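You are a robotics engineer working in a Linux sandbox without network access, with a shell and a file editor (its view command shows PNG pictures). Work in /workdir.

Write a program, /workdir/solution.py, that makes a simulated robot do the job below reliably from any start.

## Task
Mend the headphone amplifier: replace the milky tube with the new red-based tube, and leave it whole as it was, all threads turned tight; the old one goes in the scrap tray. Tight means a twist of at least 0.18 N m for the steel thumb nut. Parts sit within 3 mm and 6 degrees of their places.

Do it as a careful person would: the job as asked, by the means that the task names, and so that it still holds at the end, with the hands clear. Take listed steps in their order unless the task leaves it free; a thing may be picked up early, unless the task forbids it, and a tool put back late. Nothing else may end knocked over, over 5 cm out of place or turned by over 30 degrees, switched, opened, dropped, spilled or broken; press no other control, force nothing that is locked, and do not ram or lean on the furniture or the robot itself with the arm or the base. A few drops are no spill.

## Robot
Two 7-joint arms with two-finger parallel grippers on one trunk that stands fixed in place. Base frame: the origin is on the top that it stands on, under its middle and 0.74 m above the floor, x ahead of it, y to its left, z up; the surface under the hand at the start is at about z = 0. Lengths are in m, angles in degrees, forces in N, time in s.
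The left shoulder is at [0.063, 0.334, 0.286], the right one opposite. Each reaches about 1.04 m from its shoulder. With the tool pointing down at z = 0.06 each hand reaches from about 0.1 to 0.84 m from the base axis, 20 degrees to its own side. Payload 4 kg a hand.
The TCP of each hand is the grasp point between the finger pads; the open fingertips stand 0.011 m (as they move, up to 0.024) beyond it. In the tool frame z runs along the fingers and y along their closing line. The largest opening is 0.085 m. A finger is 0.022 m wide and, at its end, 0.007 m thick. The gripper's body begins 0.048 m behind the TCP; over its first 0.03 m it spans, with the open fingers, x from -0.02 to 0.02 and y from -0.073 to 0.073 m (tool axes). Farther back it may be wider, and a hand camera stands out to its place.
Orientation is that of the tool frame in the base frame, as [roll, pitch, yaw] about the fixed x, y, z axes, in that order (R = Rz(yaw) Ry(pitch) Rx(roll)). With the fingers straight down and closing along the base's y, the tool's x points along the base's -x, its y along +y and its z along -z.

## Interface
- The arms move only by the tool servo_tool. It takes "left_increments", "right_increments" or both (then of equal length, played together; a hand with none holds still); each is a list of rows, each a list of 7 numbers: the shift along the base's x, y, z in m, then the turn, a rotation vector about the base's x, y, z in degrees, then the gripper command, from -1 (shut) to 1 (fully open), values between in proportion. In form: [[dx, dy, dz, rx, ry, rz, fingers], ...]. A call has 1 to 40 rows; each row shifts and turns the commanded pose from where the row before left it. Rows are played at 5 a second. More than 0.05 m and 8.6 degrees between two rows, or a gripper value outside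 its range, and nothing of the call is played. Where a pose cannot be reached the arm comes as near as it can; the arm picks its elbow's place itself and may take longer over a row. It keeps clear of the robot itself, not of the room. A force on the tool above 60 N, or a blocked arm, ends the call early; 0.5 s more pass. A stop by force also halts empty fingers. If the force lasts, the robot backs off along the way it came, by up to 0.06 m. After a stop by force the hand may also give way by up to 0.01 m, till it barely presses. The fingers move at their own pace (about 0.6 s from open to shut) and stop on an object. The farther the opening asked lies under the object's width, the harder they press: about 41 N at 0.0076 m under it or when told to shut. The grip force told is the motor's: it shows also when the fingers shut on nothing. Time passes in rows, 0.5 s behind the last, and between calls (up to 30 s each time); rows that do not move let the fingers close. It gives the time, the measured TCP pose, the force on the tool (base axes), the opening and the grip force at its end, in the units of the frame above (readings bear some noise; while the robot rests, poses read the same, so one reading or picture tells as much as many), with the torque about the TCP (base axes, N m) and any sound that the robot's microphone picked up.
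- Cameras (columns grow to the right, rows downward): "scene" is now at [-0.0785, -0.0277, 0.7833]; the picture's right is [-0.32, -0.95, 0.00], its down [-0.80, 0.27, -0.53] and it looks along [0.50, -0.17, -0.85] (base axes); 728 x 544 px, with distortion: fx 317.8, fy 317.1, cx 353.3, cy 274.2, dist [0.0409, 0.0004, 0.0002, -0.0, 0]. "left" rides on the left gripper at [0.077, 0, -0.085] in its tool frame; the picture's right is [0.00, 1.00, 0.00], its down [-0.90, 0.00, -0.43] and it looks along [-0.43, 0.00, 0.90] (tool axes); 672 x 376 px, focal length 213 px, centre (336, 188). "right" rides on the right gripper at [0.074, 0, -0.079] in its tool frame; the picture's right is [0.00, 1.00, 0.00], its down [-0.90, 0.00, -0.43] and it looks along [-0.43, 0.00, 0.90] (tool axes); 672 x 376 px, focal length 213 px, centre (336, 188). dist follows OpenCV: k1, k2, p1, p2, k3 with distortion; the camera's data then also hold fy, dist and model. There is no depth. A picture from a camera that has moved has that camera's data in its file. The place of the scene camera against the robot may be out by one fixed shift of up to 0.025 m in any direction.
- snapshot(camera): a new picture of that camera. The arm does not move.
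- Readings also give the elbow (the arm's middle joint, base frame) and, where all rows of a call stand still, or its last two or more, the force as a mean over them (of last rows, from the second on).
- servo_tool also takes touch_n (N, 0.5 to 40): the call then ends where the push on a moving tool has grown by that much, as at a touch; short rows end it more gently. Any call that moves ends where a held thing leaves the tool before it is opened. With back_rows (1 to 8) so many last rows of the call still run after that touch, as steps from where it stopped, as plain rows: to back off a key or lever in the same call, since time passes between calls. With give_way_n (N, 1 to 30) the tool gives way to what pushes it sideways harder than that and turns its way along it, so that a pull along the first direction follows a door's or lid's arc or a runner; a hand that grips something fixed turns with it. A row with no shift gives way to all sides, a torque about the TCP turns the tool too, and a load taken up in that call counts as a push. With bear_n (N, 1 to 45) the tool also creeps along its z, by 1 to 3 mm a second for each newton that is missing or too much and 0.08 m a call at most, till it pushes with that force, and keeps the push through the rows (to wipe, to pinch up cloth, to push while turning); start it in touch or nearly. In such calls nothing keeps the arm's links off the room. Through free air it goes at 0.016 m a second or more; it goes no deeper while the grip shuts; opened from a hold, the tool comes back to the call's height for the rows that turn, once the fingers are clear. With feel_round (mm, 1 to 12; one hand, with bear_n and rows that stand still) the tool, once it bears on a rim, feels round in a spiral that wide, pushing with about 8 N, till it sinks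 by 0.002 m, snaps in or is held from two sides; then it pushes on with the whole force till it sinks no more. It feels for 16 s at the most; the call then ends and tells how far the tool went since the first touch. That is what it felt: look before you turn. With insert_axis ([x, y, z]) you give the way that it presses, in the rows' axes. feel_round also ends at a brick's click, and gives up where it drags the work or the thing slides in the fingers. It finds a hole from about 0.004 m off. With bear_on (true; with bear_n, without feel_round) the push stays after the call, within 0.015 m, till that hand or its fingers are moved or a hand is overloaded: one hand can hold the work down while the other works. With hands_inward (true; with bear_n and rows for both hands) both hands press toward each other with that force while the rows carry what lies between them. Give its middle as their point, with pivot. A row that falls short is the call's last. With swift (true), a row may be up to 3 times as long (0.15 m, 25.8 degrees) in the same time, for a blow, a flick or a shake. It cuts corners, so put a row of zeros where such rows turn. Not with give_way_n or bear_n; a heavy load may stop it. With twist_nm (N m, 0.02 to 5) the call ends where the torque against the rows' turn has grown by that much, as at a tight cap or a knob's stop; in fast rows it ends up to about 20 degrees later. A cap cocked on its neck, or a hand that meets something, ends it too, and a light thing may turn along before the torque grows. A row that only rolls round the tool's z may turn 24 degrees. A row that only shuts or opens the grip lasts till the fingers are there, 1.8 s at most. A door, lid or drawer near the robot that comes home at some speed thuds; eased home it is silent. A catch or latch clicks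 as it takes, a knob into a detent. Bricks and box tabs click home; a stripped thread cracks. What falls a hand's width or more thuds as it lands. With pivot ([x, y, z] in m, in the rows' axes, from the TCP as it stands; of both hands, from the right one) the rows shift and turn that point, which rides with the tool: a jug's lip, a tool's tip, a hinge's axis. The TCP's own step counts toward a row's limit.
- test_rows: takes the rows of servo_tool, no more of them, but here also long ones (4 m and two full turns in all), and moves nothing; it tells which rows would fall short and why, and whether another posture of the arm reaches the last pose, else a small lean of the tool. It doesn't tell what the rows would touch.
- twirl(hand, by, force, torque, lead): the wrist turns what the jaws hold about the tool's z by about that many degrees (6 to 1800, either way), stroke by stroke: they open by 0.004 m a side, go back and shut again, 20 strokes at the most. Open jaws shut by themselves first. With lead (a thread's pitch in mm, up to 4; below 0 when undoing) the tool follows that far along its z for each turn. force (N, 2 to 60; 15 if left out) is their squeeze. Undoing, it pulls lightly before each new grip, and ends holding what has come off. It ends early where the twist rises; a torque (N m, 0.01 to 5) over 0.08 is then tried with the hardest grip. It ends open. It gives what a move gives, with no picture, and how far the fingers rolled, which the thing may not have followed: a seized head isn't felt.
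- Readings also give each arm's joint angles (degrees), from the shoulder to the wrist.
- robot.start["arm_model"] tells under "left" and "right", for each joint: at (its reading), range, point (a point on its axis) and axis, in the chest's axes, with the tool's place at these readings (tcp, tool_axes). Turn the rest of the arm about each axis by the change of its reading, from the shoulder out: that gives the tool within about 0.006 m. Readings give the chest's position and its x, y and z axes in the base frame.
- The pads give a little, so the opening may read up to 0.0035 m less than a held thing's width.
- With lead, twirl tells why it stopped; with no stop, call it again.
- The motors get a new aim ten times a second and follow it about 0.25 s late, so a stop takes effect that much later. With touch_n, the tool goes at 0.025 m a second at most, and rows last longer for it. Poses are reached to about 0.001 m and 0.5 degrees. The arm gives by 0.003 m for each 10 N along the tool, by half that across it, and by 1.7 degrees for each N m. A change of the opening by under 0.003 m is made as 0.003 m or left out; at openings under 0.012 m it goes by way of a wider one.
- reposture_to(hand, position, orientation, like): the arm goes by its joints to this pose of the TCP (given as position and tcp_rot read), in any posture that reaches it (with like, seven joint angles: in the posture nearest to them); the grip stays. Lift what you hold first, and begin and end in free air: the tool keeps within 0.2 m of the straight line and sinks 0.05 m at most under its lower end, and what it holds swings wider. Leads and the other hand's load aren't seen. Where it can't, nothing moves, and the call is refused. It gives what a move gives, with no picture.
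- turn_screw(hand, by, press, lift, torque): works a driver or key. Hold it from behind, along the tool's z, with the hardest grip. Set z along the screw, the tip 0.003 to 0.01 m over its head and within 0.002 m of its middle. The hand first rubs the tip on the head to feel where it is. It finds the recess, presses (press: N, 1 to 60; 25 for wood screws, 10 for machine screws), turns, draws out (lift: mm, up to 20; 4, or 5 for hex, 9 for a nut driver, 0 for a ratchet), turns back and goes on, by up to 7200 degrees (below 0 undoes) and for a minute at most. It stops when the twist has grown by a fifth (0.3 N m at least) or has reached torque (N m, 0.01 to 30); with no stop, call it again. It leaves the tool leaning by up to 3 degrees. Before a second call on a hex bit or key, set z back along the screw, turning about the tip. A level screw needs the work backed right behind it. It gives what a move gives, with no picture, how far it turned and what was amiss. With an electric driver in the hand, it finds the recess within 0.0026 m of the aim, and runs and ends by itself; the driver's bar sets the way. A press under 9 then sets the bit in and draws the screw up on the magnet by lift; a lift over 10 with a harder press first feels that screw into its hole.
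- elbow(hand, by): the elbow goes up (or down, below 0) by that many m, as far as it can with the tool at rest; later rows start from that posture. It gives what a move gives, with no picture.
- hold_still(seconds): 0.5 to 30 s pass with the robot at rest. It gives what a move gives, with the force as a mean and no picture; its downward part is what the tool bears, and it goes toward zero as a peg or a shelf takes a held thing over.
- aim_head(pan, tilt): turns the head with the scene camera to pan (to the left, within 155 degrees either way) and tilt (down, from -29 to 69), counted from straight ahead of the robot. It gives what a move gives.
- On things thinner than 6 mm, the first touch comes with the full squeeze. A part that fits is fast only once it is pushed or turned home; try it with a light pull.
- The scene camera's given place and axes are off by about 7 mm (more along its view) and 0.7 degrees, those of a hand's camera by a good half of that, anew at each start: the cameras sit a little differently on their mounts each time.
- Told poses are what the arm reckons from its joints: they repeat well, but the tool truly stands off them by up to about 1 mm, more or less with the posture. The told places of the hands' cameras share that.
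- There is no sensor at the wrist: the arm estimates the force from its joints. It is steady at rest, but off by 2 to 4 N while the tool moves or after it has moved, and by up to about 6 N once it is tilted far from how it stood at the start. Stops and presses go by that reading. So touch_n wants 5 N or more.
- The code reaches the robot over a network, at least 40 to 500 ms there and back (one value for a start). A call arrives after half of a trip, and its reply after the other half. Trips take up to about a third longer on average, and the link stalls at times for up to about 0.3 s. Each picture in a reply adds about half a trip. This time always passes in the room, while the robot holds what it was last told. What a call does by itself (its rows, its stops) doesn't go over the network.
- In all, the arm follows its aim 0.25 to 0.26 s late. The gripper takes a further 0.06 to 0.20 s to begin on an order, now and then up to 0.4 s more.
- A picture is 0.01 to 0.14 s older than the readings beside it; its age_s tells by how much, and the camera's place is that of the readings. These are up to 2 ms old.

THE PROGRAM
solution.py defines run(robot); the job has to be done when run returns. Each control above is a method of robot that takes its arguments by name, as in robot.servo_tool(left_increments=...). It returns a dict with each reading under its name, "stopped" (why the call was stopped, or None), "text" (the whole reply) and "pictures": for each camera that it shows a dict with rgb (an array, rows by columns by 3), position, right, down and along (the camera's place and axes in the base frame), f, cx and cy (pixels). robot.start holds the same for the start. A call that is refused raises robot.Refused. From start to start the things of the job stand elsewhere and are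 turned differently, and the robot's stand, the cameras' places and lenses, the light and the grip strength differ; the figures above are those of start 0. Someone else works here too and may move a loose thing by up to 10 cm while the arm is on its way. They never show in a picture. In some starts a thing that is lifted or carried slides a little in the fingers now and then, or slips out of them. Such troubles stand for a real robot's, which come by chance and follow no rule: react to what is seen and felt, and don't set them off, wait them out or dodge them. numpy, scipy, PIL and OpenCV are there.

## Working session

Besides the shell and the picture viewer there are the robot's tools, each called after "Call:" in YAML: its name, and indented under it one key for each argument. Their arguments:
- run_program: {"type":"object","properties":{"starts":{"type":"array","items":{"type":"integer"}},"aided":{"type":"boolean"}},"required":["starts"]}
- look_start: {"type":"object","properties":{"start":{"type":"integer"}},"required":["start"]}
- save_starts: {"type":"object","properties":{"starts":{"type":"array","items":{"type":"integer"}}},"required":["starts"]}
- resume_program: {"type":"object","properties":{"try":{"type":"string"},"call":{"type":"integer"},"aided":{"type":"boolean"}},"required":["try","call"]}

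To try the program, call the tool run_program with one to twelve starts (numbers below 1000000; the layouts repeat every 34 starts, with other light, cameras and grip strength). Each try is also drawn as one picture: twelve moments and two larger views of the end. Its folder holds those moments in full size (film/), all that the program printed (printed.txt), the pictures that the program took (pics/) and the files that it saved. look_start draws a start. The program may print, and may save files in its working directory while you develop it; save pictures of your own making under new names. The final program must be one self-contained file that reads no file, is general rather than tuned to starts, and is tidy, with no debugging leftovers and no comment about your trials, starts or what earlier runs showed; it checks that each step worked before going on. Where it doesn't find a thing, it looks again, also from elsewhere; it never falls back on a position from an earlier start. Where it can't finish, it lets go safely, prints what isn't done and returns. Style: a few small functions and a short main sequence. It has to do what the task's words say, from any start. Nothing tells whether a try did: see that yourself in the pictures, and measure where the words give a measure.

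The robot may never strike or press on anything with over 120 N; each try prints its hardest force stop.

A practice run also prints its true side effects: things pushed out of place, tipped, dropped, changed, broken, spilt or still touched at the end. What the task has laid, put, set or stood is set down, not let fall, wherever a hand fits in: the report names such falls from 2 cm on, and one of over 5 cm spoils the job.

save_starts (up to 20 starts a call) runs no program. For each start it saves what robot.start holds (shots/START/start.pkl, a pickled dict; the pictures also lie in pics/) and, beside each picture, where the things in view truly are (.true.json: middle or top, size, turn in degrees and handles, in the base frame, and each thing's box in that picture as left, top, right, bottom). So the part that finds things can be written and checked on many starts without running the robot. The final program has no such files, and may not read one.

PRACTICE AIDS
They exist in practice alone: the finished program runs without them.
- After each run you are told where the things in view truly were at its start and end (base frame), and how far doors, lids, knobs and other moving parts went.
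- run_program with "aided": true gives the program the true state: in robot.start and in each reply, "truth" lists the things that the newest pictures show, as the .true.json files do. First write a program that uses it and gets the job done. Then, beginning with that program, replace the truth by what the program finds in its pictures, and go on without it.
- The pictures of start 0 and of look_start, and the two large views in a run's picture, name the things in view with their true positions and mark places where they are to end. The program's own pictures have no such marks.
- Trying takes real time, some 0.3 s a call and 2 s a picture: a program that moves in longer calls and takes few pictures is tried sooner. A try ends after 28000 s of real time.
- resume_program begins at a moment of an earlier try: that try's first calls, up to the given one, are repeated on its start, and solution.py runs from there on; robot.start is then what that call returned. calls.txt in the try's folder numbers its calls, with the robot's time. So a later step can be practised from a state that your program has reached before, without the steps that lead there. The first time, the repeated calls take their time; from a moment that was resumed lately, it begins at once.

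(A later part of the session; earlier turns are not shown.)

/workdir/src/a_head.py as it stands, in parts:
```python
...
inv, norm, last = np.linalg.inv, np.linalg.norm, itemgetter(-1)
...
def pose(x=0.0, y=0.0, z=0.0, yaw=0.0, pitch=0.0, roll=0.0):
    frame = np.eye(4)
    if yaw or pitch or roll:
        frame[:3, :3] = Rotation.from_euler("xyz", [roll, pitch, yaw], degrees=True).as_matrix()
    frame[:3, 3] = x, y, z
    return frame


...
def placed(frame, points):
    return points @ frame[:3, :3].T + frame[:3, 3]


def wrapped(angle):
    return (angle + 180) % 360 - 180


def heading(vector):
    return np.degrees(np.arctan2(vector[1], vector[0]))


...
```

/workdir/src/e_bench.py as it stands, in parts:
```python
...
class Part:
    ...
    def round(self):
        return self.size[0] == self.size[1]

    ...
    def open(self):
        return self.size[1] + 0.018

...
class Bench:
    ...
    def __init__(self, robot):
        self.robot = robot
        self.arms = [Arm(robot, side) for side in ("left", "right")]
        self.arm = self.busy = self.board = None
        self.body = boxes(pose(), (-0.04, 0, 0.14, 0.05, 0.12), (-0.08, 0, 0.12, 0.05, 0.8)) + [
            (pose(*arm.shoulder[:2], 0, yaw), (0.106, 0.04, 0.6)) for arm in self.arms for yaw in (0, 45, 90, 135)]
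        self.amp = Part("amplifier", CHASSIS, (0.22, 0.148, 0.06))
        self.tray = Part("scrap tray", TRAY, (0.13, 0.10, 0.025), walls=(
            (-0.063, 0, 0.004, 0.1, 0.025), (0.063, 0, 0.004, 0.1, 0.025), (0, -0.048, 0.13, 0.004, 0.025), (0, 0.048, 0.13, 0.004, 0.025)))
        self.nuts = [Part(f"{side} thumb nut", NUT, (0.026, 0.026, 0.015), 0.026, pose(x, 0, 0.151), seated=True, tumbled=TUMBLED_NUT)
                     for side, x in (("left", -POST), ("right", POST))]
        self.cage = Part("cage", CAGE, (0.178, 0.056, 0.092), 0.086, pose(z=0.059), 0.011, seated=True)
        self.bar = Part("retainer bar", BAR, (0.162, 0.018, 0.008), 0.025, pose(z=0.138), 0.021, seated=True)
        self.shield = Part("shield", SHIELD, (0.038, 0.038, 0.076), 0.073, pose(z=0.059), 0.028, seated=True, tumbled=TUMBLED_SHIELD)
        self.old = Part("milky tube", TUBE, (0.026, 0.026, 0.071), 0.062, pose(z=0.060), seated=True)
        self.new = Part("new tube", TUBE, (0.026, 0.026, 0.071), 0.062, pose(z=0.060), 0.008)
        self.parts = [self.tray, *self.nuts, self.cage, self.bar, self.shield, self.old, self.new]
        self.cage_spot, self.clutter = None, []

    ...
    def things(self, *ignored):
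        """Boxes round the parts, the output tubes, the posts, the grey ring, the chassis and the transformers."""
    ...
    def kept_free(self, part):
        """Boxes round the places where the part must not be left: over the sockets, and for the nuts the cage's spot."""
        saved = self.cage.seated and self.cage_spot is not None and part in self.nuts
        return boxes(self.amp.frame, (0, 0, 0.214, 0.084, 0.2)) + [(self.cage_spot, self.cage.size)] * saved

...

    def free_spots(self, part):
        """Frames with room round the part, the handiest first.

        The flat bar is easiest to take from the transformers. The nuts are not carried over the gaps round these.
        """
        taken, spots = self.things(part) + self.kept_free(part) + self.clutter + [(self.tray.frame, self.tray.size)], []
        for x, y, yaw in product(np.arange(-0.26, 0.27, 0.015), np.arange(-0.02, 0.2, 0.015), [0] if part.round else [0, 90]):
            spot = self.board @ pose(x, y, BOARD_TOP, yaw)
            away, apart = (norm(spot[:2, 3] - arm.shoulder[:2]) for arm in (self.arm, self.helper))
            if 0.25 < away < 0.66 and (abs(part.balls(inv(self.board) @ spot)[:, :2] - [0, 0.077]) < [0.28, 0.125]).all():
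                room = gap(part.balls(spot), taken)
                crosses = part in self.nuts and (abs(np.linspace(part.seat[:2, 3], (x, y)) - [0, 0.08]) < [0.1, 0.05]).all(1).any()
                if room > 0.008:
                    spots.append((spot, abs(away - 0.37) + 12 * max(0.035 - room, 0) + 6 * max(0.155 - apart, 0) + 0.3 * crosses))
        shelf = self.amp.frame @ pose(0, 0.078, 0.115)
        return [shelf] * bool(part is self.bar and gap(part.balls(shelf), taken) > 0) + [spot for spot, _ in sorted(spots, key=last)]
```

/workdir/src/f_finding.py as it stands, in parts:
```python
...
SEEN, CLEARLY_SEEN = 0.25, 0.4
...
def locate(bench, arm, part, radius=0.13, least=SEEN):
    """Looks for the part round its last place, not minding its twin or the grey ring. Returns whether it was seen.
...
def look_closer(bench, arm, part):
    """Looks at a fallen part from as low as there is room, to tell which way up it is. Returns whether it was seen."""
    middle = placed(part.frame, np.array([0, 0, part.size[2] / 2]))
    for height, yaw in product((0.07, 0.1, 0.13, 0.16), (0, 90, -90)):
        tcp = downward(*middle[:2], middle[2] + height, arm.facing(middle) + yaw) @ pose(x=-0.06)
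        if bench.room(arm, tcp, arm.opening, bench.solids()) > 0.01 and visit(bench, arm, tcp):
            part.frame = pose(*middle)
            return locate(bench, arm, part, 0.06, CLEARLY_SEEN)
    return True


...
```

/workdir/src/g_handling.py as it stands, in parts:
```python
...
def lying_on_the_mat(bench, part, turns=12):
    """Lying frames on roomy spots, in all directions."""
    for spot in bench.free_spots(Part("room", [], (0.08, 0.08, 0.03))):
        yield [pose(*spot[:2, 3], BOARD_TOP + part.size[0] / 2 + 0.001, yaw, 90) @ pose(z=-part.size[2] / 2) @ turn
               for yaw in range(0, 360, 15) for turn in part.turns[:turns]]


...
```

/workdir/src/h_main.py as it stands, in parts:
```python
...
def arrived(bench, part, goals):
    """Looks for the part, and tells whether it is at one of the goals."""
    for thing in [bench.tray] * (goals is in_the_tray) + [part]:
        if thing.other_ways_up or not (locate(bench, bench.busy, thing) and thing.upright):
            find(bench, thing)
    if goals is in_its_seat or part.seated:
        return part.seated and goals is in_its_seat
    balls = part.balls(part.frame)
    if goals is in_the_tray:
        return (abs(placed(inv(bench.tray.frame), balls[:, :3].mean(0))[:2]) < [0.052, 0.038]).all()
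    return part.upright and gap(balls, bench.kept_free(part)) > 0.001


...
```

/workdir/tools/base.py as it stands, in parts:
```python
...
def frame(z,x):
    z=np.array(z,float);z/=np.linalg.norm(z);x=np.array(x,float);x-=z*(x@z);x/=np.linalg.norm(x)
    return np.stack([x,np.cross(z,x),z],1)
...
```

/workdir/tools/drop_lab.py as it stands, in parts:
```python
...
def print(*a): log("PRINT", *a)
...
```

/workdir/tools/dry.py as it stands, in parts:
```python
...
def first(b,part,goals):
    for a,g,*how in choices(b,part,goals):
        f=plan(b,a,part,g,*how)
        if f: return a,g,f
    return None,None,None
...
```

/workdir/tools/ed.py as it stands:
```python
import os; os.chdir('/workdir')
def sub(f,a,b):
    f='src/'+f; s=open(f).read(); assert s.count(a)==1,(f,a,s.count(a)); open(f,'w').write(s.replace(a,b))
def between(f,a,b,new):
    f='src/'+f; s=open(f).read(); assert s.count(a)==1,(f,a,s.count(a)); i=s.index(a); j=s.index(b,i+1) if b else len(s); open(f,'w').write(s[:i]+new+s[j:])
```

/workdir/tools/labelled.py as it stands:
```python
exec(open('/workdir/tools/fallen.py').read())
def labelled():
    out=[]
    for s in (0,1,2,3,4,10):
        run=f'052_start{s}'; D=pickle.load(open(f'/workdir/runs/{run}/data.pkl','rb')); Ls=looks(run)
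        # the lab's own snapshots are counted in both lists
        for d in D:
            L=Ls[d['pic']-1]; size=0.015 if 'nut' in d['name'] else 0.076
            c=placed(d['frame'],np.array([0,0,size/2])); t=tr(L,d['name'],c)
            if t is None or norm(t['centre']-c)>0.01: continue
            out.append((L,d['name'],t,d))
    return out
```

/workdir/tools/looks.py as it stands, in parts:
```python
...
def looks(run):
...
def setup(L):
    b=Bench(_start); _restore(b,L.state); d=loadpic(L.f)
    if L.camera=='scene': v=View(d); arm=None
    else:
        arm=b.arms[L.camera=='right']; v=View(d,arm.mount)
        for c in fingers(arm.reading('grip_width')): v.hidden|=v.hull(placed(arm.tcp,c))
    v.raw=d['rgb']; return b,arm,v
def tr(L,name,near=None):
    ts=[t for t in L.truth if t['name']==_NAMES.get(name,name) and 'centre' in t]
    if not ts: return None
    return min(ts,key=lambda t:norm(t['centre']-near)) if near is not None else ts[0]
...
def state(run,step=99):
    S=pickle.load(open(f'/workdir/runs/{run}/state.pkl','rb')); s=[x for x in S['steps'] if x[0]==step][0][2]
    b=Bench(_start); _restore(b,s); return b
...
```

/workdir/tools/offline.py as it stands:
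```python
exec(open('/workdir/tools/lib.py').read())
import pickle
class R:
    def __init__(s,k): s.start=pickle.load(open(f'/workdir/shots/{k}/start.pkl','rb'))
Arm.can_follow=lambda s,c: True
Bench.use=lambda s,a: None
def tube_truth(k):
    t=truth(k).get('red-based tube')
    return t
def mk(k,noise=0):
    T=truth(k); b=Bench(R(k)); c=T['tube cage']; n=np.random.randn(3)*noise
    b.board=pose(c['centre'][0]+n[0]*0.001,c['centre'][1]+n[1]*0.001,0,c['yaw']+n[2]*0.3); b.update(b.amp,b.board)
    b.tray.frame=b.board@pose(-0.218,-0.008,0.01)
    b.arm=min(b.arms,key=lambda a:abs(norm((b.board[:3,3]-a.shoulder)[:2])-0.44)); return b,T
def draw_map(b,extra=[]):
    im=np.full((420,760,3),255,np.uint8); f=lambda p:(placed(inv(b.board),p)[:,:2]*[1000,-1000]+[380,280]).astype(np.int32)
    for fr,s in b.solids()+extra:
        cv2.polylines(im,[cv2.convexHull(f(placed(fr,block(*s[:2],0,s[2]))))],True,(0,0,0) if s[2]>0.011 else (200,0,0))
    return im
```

```bash
cd /workdir && cat > /tmp/t19.py <<'E'
exec(open('/workdir/tools/looks.py').read())
last=None
for L in looks('054_start6'):
    t=tr(L,'red-based tube')
    if t and L.state and L.state['board'] is not None:
        p=(placed(inv(L.state['board']),np.array(t['centre']))*1000).round()
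        if last is None or norm(p-last)>3: print(L.n,round(L.t),p,t['tilt'])
        last=p; seen=(L.n,L.t)
print('last seen',seen)
E
python3 /tmp/t19.py; echo; grep -E "LOC|LAB|PRINT|hold" runs/054_start19/log.txt | sed -n '/^\[4[5-9]/,/^\[571/p' | sed 's/thumb nut/nut/g' | cut -c1-150; echo;  grep -E "LOC|LAB|PRINT|hold" runs/054_start19/log.txt | sed -n '/^\[7[89]/,$p' | cut -c1-150 | head -40;  echo;  grep -E "LOC|LAB|PRINT|hold" runs/054_start5/log.txt | sed -n '/^\[6[67]/,$p' | cut -c1-150 | head -40
```

```text
4 33 [194. -27.  24.] 92
5 38 [170. -33.  24.] 92
8 64 [172. -30.  24.] 92
12 214 [-199.  160.   24.] 92
15 250 [-170.  146.   46.] 0
71 1441 [-173.  196.   24.] 94
80 1562 [  35.  655. -726.] 92
last seen (90, 1671.8)

[456]    LOC #29 left nut True 0 true 0 err [-0.3 -0.1 -0.5]
[460]    LOC #30 left nut True 0 true 0 err [-0.5  0.2 -0.5]
[479]    LOC #31 left nut True 180 true 180 err [-0.4  0.5 -0.5] tilt 180
[485]    LOC #32 left nut True 180 true 180 err [-0.1  0.4 -0.5] tilt 180
[485] LAB dropped left nut 122 -> 180 [-170.  100.   18.] seen as 180
[485]   plan right left nut handy_for_tipping 0.97 top_h 265.0 130.0 25.0 / 180 0 120 hold 0.0 0.0 -12.0 / 0 0 -60 
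[524]    LOC #33 left nut True 180 true 180 err [-0.9 -0.1 -0.5] tilt 180
[531]    LOC #34 left nut True 0 true 180 err [-1.7  0.2 -0.5] tilt 180
[531] LAB recovered left nut 180
[531]   plan right right nut on_the_mat 0 top_h 265.0 55.0 10.0 / 0 0 -0 hold 0.0 0.0 26.0 / 180 0 0 cpu 1.9
[541]    LOC #35 right nut True 0 true 0 err [-0.1  0.6 -0.5]
[546]    LOC #36 right nut True 0 true 0 err [ 0.   0.4 -0.5]
[565]    LOC #37 right nut True 0 true 0 err [ 0.  -0.  -0.5]
[571]    LOC #38 right nut True 0 true 0 err [-0.1 -0.2 -0.5]

[785]    LOC #63 shield True 90 true 90 err [-0.3  0.3 -0. ] tilt 90
[785] LAB dropped shield 140 -> 90 [-160.   66.   29.] seen as 90
[785]   plan right shield handy_for_tipping 0.97 roomy -118.3 169.9 30.0 / 165 90 0 hold -16.1 6.9 36.4 / -159 90 177 cpu 21.4
[853]    LOC #64 shield True 90 true 90 err [ 0.3 -0.  -0. ] tilt 90
[859]    LOC #65 shield True 90 true 90 err [ 2.4 -0.2 -0. ] tilt 90
[859]   plan right shield on_the_mat 0.85 tippi -170.0 100.0 10.0 / 0 0 -30 hold -15.1 5.5 59.5 / 180 58 160 cpu 1.5
[900]    LOC #66 shield True 0 true 180 err [1.  0.7 0. ] tilt 180
[905]    LOC #67 shield True 180 true 180 err [-0.1  0.6 -0. ] tilt 180
[905]   plan right shield handy_for_tipping 0.97 top_h -170.0 100.0 86.0 / -180 0 90 hold 0.0 0.0 3.0 / 0 0 180 
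[939]    LOC #68 shield True 0 true 180 err [0.2 0.6 0. ] tilt 180
[945]    LOC #69 shield True 180 true 180 err [-0.5  0.9 -0. ] tilt 180
[945]   plan right shield handy_for_tipping 0.97 top_h -170.0 100.0 86.0 / -180 0 90 hold 0.0 0.0 3.0 / 0 0 180 
[983]    LOC #70 shield True 90 true 180 err [134.4  14.3 -15. ] tilt 180
[987]    LOC #71 shield True 90 true 180 err [135.4  45.1 -15. ] tilt 180
[987]   plan right shield handy_for_tipping 0.97 roomy -133.3 120.2 30.0 / -165 90 0 hold -16.8 -5.0 35.8 / 1 -88 -164 cpu 20.9
[1021] PRINT Trying again: the fingers missed the shield
[1025]    LOC #72 shield True 0 true 180 err [3.2 0.8 0. ] tilt 180
[1030]    LOC #73 shield True 180 true 180 err [ 0.5  0.2 -0. ] tilt 180
[1030]   plan right shield handy_for_tipping 0.97 top_h -170.0 100.0 86.0 / -180 0 90 hold 0.0 0.0 3.0 / 0 0 180 
[1062]    LOC #74 shield True 0 true 180 err [0.6 0.1 0. ] tilt 180
[1066]    LOC #75 shield True 180 true 180 err [ 0.1 -0.5 -0. ] tilt 180
[1066]   plan right shield handy_for_tipping 0.97 top_h -170.0 100.0 86.0 / -180 0 90 hold 0.0 0.0 3.0 / 0 0 180 
[1100]    LOC #76 shield True 0 true 180 err [ 1.  -0.1  0. ] tilt 180
[1104]    LOC #77 shield True 180 true 180 err [ 0.8 -0.3 -0. ] tilt 180
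[1104]   plan right shield handy_for_tipping 0.97 top_h -170.0 100.0 86.0 / -180 0 90 hold 0.0 0.0 3.0 / 0 0 180 
[1138]    LOC #78 shield True 0 true 180 err [1.1 0.1 0. ] tilt 180
[1142]    LOC #79 shield True 180 true 180 err [ 0.6 -0.3 -0. ] tilt 180
[1142]   plan right shield handy_for_tipping 0.97 top_h -170.0 100.0 86.0 / -180 0 90 hold 0.0 0.0 3.0 / 0 0 180 
[1173]    LOC #80 shield True 90 true 180 err [134.   14.7 -15. ] tilt 180
[1177]    LOC #81 shield True 90 true 180 err [135.6  45.2 -15. ] tilt 180
[1177]   plan right shield handy_for_tipping 0.97 roomy -133.3 120.2 30.0 / -165 90 0 hold -16.8 -4.7 42.5 / -48 90 -32 cpu 10.2
[1202] PRINT Trying again: the fingers missed the shield
[1208]    LOC #82 shield True 0 true 180 err [4.3 0.7 0. ] tilt 180
[1213]    LOC #83 shield True 180 true 180 err [ 0.7 -0.1 -0. ] tilt 180
[1213]   plan right shield handy_for_tipping 0.97 top_h -170.0 100.0 86.0 / -180 0 90 hold 0.0 0.0 3.0 / 0 0 180 
[1247]    LOC #84 shield True 0 true 180 err [1.3 0.5 0. ] tilt 180
[1252]    LOC #85 shield True 180 true 180 err [ 0.7  0.2 -0. ] tilt 180
[1252]   plan right shield handy_for_tipping 0.97 top_h -170.0 100.0 86.0 / -180 0 90 hold 0.0 0.0 3.0 / 0 0 180 
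[1280] LAB failed shield the shield could not be put on the mat
[1280] PRINT Stopped: lab over. Not done: open the amplifier, scrap the milky tube, put the new tube in, close the amplifier, screw both nuts tight.

[668]    LOC #46 shield True 90 true 90 err [ 0.5  0.3 -0. ] tilt 90
[673]    LOC #47 shield True 90 true 90 err [-0.4 -0.8 -0. ] tilt 90
[673] LAB dropped shield 138 -> 90 [-181.  157.   29.] seen as 90
[673]   plan left shield handy_for_tipping 0.97 roomy -32.1 141.0 30.0 / -150 90 0 hold -16.5 -4.4 32.8 / -34 -75 -130 cpu 21.4
[734]    LOC #48 shield True 90 true 90 err [-0.3  0.9 -0. ] tilt 90
[740]    LOC #49 shield True 90 true 90 err [-0.5  0.1 -0. ] tilt 90
[740]   plan left shield handy_for_tipping 0.97 roomy -215.0 62.0 30.0 / -90 90 0 hold -17.5 0.6 36.2 / -0 89 -3 cpu 11.5
[797]    LOC #50 shield True 90 true 90 err [-0.2 -0.1 -0. ] tilt 90
[803]    LOC #51 shield True 90 true 90 err [ 0.1 -0.2 -0. ] tilt 90
[803]   plan left shield on_the_mat 0.85 tippi -50.0 175.0 10.0 / 0 0 -60 hold -14.6 0.0 61.6 / 180 -50 0 cpu 1.6
[819] PRINT Trying again: the shield slipped out of the fingers
[823]    LOC #52 shield True 0 true 180 err [-0.3 -1.3 -0. ] tilt 180
[827]    LOC #53 shield True 180 true 180 err [-0.4 -0.7 -0. ] tilt 180
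[827]   plan left shield lying_on_the_mat 0.95 tippi -76.9 186.9 30.0 / -90 -60 -135 hold 11.3 -6.5 15.7 / 0 -50 -30 cpu 1.1
[867]    LOC #54 shield True 90 true 90 err [-0.  -0.2 -0. ] tilt 90
[872]    LOC #55 shield True 90 true 90 err [-0.1 -0.4 -0. ] tilt 90
[872]   plan left shield on_the_mat 0.85 tippi -200.0 100.0 10.0 / 0 0 -60 hold -11.9 0.0 56.8 / 180 58 180 
[914]    LOC #56 shield True 0 true 180 err [ 0.6  0.1 -0. ] tilt 180
[918]    LOC #57 shield True 180 true 180 err [ 0.3 -0.  -0. ] tilt 180
[918]   plan left shield lying_on_the_mat 0.95 tippi -76.9 186.9 30.0 / 45 90 0 hold -10.7 0.0 17.6 / 0 -50 180 cpu 2.1
[957]    LOC #58 shield True 90 true 90 err [-0.4 -0.6  1. ] tilt 90
[963]    LOC #59 shield True 90 true 90 err [-4.5 -4.   1. ] tilt 90
[963]   plan left shield on_the_mat 0.85 tippi -200.0 100.0 10.0 / 0 0 -60 hold -11.9 0.0 56.8 / 180 58 180 cpu 1.4
[1008]    LOC #60 shield True 180 true 180 err [-0.9  1.6 -0. ] tilt 180
[1012]    LOC #61 shield True 180 true 180 err [ 0.1 -0.5 -0. ] tilt 180
[1012]   plan left shield lying_on_the_mat 0.95 tippi -76.9 186.9 30.0 / 45 90 0 hold -10.7 0.0 17.6 / 0 -50 180 cpu 1.1
[1052]    LOC #62 shield True 90 true 90 err [-0.2  0.1  1. ] tilt 90
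[1058]    LOC #63 shield False 0 true 90 err [-0.2  0.1 39. ] tilt 90
[1066]    LOC #64 shield True 90 true 90 err [68. 31. -9.] tilt 90
[1073]    LOC #65 shield False 0 true 90 err [68. 31. 29.] tilt 90
[1079]    LOC #66 shield True 90 true 90 err [-0.5 -0.4  1. ] tilt 90
[1085]    LOC #67 shield True 90 true 90 err [3.3 3.8 1. ] tilt 90
[1085]   plan left shield on_the_mat 0.85 tippi -200.0 100.0 10.0 / 0 0 -60 hold -11.9 0.0 56.8 / 180 58 180 
[1126]    LOC #69 shield True 0 true 180 err [-0.7  1.  -0. ] tilt 180
[1130]    LOC #70 shield True 180 true 180 err [-0.4  0.1 -0. ] tilt 180
[1130]   plan left shield lying_on_the_mat 0.95 tippi -76.9 186.9 30.0 / 45 90 0 hold -10.7 0.0 17.6 / 0 -50 180 
[1166]    LOC #71 shield True 90 true 90 err [-0.5  0.5  1. ] tilt 90
[1172]    LOC #72 shield True 90 true 90 err [-0.4 -0.3  1. ] tilt 90
[1172]   plan left shield on_the_mat 0.85 tippi -200.0 100.0 10.0 / 0 0 -60 hold -11.9 0.0 56.8 / 180 58 180 
[1212]    LOC #73 shield True 0 true 180 err [-0.5  0.7 -0. ] tilt 180
```

```bash
cd /workdir && cat > /tmp/e.py <<'E'
exec(open('/workdir/tools/ed.py').read())
sub('f_finding.py','''@ pose(x=-0.06)
''','''@ pose(x=-0.04)
''')
sub('f_finding.py','''            part.frame = pose(*middle)
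''','')
sub('h_main.py','''        if thing.other_ways_up or not (locate(bench, bench.busy, thing) and thing.upright):
''','''        if not (look_closer(bench, bench.busy, thing) if thing.other_ways_up else locate(bench, bench.busy, thing) and thing.upright):
''')
sub('f_finding.py','''            return locate(bench, arm, part, 0.06, CLEARLY_SEEN)
    return True
''','''            break
    return locate(bench, arm, part, 0.06, CLEARLY_SEEN)
''')
sub('e_bench.py','''    def free_spots(self, part):
        """Frames with room round the part, the handiest first.
''','''    def free_spots(self, part, *ignored):
        """Frames with room round the part, the handiest first.
''')
sub('e_bench.py','taken, spots = self.things(part) + self.kept_free(part)','taken, spots = self.things(part, *ignored) + self.kept_free(part)')
sub('g_handling.py','(0.08, 0.08, 0.03))):','(0.08, 0.08, 0.03)), part):')
E
python3 /tmp/e.py; sed -n '/^def look_closer/,/^def find/p' src/f_finding.py
cat > /tmp/t20.py <<'E'
exec(open('/workdir/tools/labelled.py').read())
from multiprocessing import Pool
def one(k):
    L,n,t,d=A[k]; b,arm,v=setup(L); p=[q for q in b.parts if q.name==n][0]; rng=np.random.default_rng(k)
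    arm.look=lambda: v; p.fallen=True; p.seated=False; flip=180*('nut' in n); mid=pose(z=p.size[2]/2)
    p.frame=pose(*(np.array(t['centre'])+rng.uniform(-1,1,3)*[0.003,0.003,0]),heading(d['frame'][:3,2])+flip+rng.uniform(-12,12),90)@inv(mid)
    ok=locate(b,arm,p,0.06,CLEARLY_SEEN)
    return n[-3:],bool(ok),p.tilt,bool(abs(wrapped(heading(p.frame[:3,2])-heading(d['frame'][:3,2])))<12),bool(norm((p.frame@mid)[:3,3]-t['centre'])<0.004)
A=[a for a in labelled() if a[3]['close'] and a[2]['tilt']>45]
if __name__=='__main__':
    with Pool(2) as P: print(collections.Counter(P.map(one,range(len(A)),1)))
E
export OMP_NUM_THREADS=1; time python3 /tmp/t20.py
```

```text
def look_closer(bench, arm, part):
    """Looks at a fallen part from as low as there is room, to tell which way up it is. Returns whether it was seen."""
    middle = placed(part.frame, np.array([0, 0, part.size[2] / 2]))
    for height, yaw in product((0.07, 0.1, 0.13, 0.16), (0, 90, -90)):
        tcp = downward(*middle[:2], middle[2] + height, arm.facing(middle) + yaw) @ pose(x=-0.04)
        if bench.room(arm, tcp, arm.opening, bench.solids()) > 0.01 and visit(bench, arm, tcp):
            break
    return locate(bench, arm, part, 0.06, CLEARLY_SEEN)


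def find(bench, part):
Counter({('nut', True, 90, True, True): 49, ('eld', True, 90, True, True): 20, ('nut', True, 90, False, True): 4, ('nut', True, 90, False, False): 2, ('nut', False, 90, False, True): 1})
real	0m43.423s
user	1m22.040s
sys	0m1.290s
```

```bash
cd /workdir && cat > /tmp/e.py <<'E'
exec(open('/workdir/tools/ed.py').read())
sub('h_main.py','''        if not (look_closer(bench, bench.busy, thing) if thing.other_ways_up else locate(bench, bench.busy, thing) and thing.upright):
''','''        if thing.other_ways_up or not (locate(bench, bench.busy, thing) and thing.upright):
''')
E
python3 /tmp/e.py; grep -E "LOC|LAB|PRINT|plan" runs/054_start15/log.txt | sed -n '/^\[5[0-9][0-9]/,$p' | sed 's/thumb nut/nut/g' | cut -c1-150 | head -40; grep -E "LOC|LAB|PRINT|hold|took" runs/054_start8/log.txt | sed -n '/^\[8[45][0-9]/,$p' | cut -c1-150 | head -14; grep -E "LOC|LAB|PRINT|hold|took" runs/054_start6/log.txt | sed -n '/^\[120[0-9]/,/^\[1300/p' | cut -c1-150 | head -14; sed -n '/STEP 3/,/STEP 4/p' runs/054_start6/log.txt | cut -c1-170 | head -30
```

```text
[514]    LOC #28 right nut False 0 true 90 err [ 34.7 -27.1 -64.5] tilt 90
[519]    LOC #29 right nut False 0 true 90 err [ 34.7 -27.1 -64.5] tilt 90
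[528]    LOC #30 right nut False 0 true 90 err [ 34.7 -27.1 -64.5] tilt 90
[538]    LOC #31 right nut True 0 true 90 err [152.3 -80.5 -10.5]
[538] LAB dropped right nut 78 -> 90 [51. 42. 72.] seen as 0
[549]    LOC #32 right nut True 90 true 90 err [149.5 -79.7  -5. ]
[549]   plan right right nut on_the_mat 0.85 tippi None 
[549]   plan left right nut on_the_mat 0.85 tippi None 
[549]   plan right right nut handy_for_tipping 0.97 roomy None cpu 13.8
[549]   plan left right nut handy_for_tipping 0.97 roomy None cpu 11.7
[549]   plan right right nut on_the_mat 0.97 tippi None 
[549]   plan left right nut on_the_mat 0.97 tippi None 
[549]   plan right right nut lying_on_the_mat 0.97 roomy None cpu 13.4
[549]   plan left right nut lying_on_the_mat 0.97 roomy None cpu 7.6
[549] PRINT Trying again: there is no way to move the right nut
[580]    LOC #33 right nut True 90 true 90 err [151.7 -79.4  -5. ]
[580]   plan right right nut on_the_mat 0.85 tippi None 
[580]   plan left right nut on_the_mat 0.85 tippi None 
[580]   plan right right nut handy_for_tipping 0.97 roomy None cpu 16.1
[580]   plan left right nut handy_for_tipping 0.97 roomy None cpu 11.9
[580]   plan right right nut on_the_mat 0.97 tippi None 
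[580]   plan left right nut on_the_mat 0.97 tippi None 
[580]   plan right right nut lying_on_the_mat 0.97 roomy None cpu 9.9
[580]   plan left right nut lying_on_the_mat 0.97 roomy None cpu 11.2
[580] PRINT Trying again: there is no way to move the right nut
[580]    LOC #34 right nut False 90 true 90 err [151.7 -79.4  -5. ]
[614]    LOC #35 right nut True 0 true 90 err [213.6 -76.7 -10.5]
[614] LAB recovered right nut 90
[614]   plan right left nut on_the_mat 0 top_h 265.0 145.0 10.0 / 0 0 90 hold 0.0 0.0 26.0 / 180 0 -30 cpu 1.1
[624]    LOC #36 left nut True 0 true 0 err [-0.7  0.9 -0.5]
[628]    LOC #37 left nut True 0 true 0 err [-0.6  0.7 -0.5]
[645]    LOC #38 left nut True 180 true 180 err [-0.1  0.4 -0.5] tilt 180
[651]    LOC #39 left nut True 180 true 180 err [-0.6 -0.9 -0.5] tilt 180
[651] LAB dropped left nut 228 -> 180 [170. 134.  18.] seen as 180
[651]   plan right left nut lying_on_the_mat 0.95 tippi None 
[651]   plan left left nut lying_on_the_mat 0.95 tippi None 
[651]   plan right left nut handy_for_tipping 0.97 top_h None cpu 1.6
[651]   plan left left nut handy_for_tipping 0.97 top_h None cpu 1.2
[651]   plan right left nut handy_for_tipping 0.97 cramp None cpu 1.1
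[651]   plan left left nut handy_for_tipping 0.97 cramp None cpu 1.1
[840]   took 0.038 25.7 q [  9.  23.  17. 131. -15.  27. 155.] F [-0.1  1.1  0.2]
[852]    LOC #52 shield True 90 true 90 err [-100.8   21.9   -0. ] tilt 90
[857]    LOC #53 shield True 90 true 90 err [-144.1   51.8  -10. ] tilt 90
[857] LAB dropped shield 153 -> 90 [-150.  157.   29.] seen as 90
[857]   plan right shield handy_for_tipping 0.97 roomy -133.2 120.4 30.0 / -165 90 0 hold -13.5 -2.0 47.3 / 180 -51 9 cpu 25.2
[900] PRINT Trying again: the fingers missed the shield
[907]    LOC #54 shield True 180 true 90 err [-267.5  -39.3    9. ] tilt 90
[907] PRINT Trying again: there is no way to move the shield
[907] PRINT Trying again: the shield was not found
[907] PRINT Trying again: the shield was not found
[907] PRINT Trying again: the shield was not found
[907] PRINT Trying again: the shield was not found
[907] PRINT Trying again: the shield was not found
[907] PRINT Trying again: the shield was not found
[1203]    LOC #56 right thumb nut False 0 true 90 err [121.6   7.5  -5.5] tilt 90
[1209]    LOC #57 right thumb nut True 90 true 90 err [ 1.1 -2.1  0. ] tilt 90
[1209] LAB dropped right thumb nut 78 -> 90 [ 153. -101.   13.] seen as 90
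[1209]   plan left right thumb nut lying_on_the_mat 0.97 roomy 184.7 105.3 24.0 / 45 90 0 hold -15.1 2.4 -4.2 / 30 56 27 cpu 26.5
[1256] PRINT Trying again: the fingers missed the right thumb nut
[1268]    LOC #58 right thumb nut True 90 true 90 err [ 0.2 -0.1  0. ] tilt 90
[1268] PRINT Trying again: there is no way to move the right thumb nut
[1300]    LOC #59 right thumb nut True 90 true 90 err [ 0.1 -0.1  0. ] tilt 90
[64] STEP 3 transfer new tube
[64]   plan left new tube on_the_mat 0.85 tippi None 
[64]   plan right new tube on_the_mat 0.85 tippi None 
[64]    ! test_rows ['left hand would fall short: row 3, 4, 5, 6, 7 (row 3: the arm would meet the other arm; short by 0.006 m and 22.0 degrees; another posture of the ar
[64]    ! test_rows ['left hand would fall short: row 3, 4, 5 (row 3: the arm would meet the other arm; short by 0.006 m and 22.0 degrees; another posture of the arm reac
[64]    ! test_rows ['left hand would fall short: row 4, 5, 6 (row 4: the arm would meet the other arm; short by 0.008 m and 1.0 degrees; another posture of the arm reach
[64]    ! test_rows ['left hand would fall short: row 4, 5 (row 4: the arm would meet the other arm; short by 0.008 m and 1.0 degrees; another posture of the arm reaches 
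[64]    ! test_rows ['left hand would fall short: row 4, 5, 6 (row 4: the arm would meet the other arm; short by 0.008 m and 1.0 degrees; another posture of the arm reach
[64]    ! test_rows ['left hand would fall short: row 4, 5 (row 4: the arm would meet the other arm; short by 0.008 m and 1.0 degrees; another posture of the arm reaches 
[64]    ! test_rows ['left hand would fall short: row 4, 5, 6 (row 4: the arm would meet the other arm; short by 0.009 m and 1.0 degrees; another posture of the arm reach
[64]    ! test_rows ['left hand would fall short: row 4, 5 (row 4: the arm would meet the other arm; short by 0.009 m and 1.0 degrees; another posture of the arm reaches 
[64]    ! test_rows ['left hand would fall short: row 7, 8 (row 7: the arm would meet the other arm; short by 0.022 m and 26.0 degrees; another posture of the arm reaches
[64]   plan left new tube handy_for_tipping 0.97 roomy None cpu 88.9
[64]   plan right new tube handy_for_tipping 0.97 roomy None cpu 12.6
[64]   plan left new tube on_the_mat 0.97 tippi None 
[64]   plan right new tube on_the_mat 0.97 tippi None 
[64]    ! test_rows ['left hand would fall short: row 4, 5, 6 (row 4: the arm would meet the other arm; short by 0.008 m and 1.0 degrees; another posture of the arm reach
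[64]    ! test_rows ['left hand would fall short: row 4, 5 (row 4: the arm would meet the other arm; short by 0.008 m and 1.0 degrees; another posture of the arm reaches 
[64]    ! test_rows ['left hand would fall short: row 4, 5, 6 (row 4: the arm would meet the other arm; short by 0.008 m and 1.0 degrees; another posture of the arm reach
[64]    ! test_rows ['left hand would fall short: row 4, 5 (row 4: the arm would meet the other arm; short by 0.008 m and 1.0 degrees; another posture of the arm reaches 
[64]    ! test_rows ['left hand would fall short: row 3, 4, 5, 6, 7 (row 3: the arm would meet the other arm; short by 0.006 m and 22.0 degrees; another posture of the ar
[64]    ! test_rows ['left hand would fall short: row 3, 4, 5 (row 3: the arm would meet the other arm; short by 0.006 m and 22.0 degrees; another posture of the arm reac
[64]    ! test_rows ['left hand would fall short: row 4, 5, 6 (row 4: the arm would meet the other arm; short by 0.008 m and 1.0 degrees; another posture of the arm reach
[64]    ! test_rows ['left hand would fall short: row 4, 5 (row 4: the arm would meet the other arm; short by 0.008 m and 1.0 degrees; another posture of the arm reaches 
[64]    ! test_rows ['left hand would fall short: row 7, 8 (row 7: the arm would meet the other arm; short by 0.022 m and 27.0 degrees; another posture of the arm reaches
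[64]    ! test_rows ['left hand would fall short: row 4 (row 4: the arm would meet the other arm; short by 0.175 m and 2.0 degrees; another posture of the arm reaches the
[64]   plan left new tube lying_on_the_mat 0.97 roomy None cpu 54.9
[64]   plan right new tube lying_on_the_mat 0.97 roomy None cpu 9.5
[64] PRINT Trying again: there is no way to move the new tube
[64]      #9 tube 0.61 136.6 -31.1 24.5 / -179 89 -178 err [-0.6  0.1 -0.2] tilt 92
```

```bash
cd /workdir && ls && ls old && cat tools/build.sh && wc -l src/*.py && cp -r src old/src_054
```

```text
__pycache__
old
pics
runs
shots
solution.py
src
start0
tools
view
src_024
src_028
src_047
src_049
src_051b
src_tumbled
#!/bin/sh
cd /workdir
if [ "$1" = final ]; then cat src/[a-h]_*.py > solution.py; else cat src/[a-h]_*.py src/x_debug.py > solution.py; fi
python3 -m pyflakes solution.py 2>/dev/null; python3 -m py_compile solution.py; rm -rf __pycache__; wc -l solution.py
   68 src/a_head.py
   89 src/b_parts.py
  179 src/c_vision.py
  139 src/d_arm.py
  213 src/e_bench.py
  211 src/f_finding.py
  322 src/g_handling.py
  119 src/h_main.py
   33 src/x_collect.py
  122 src/x_debug.py
 1495 total
```

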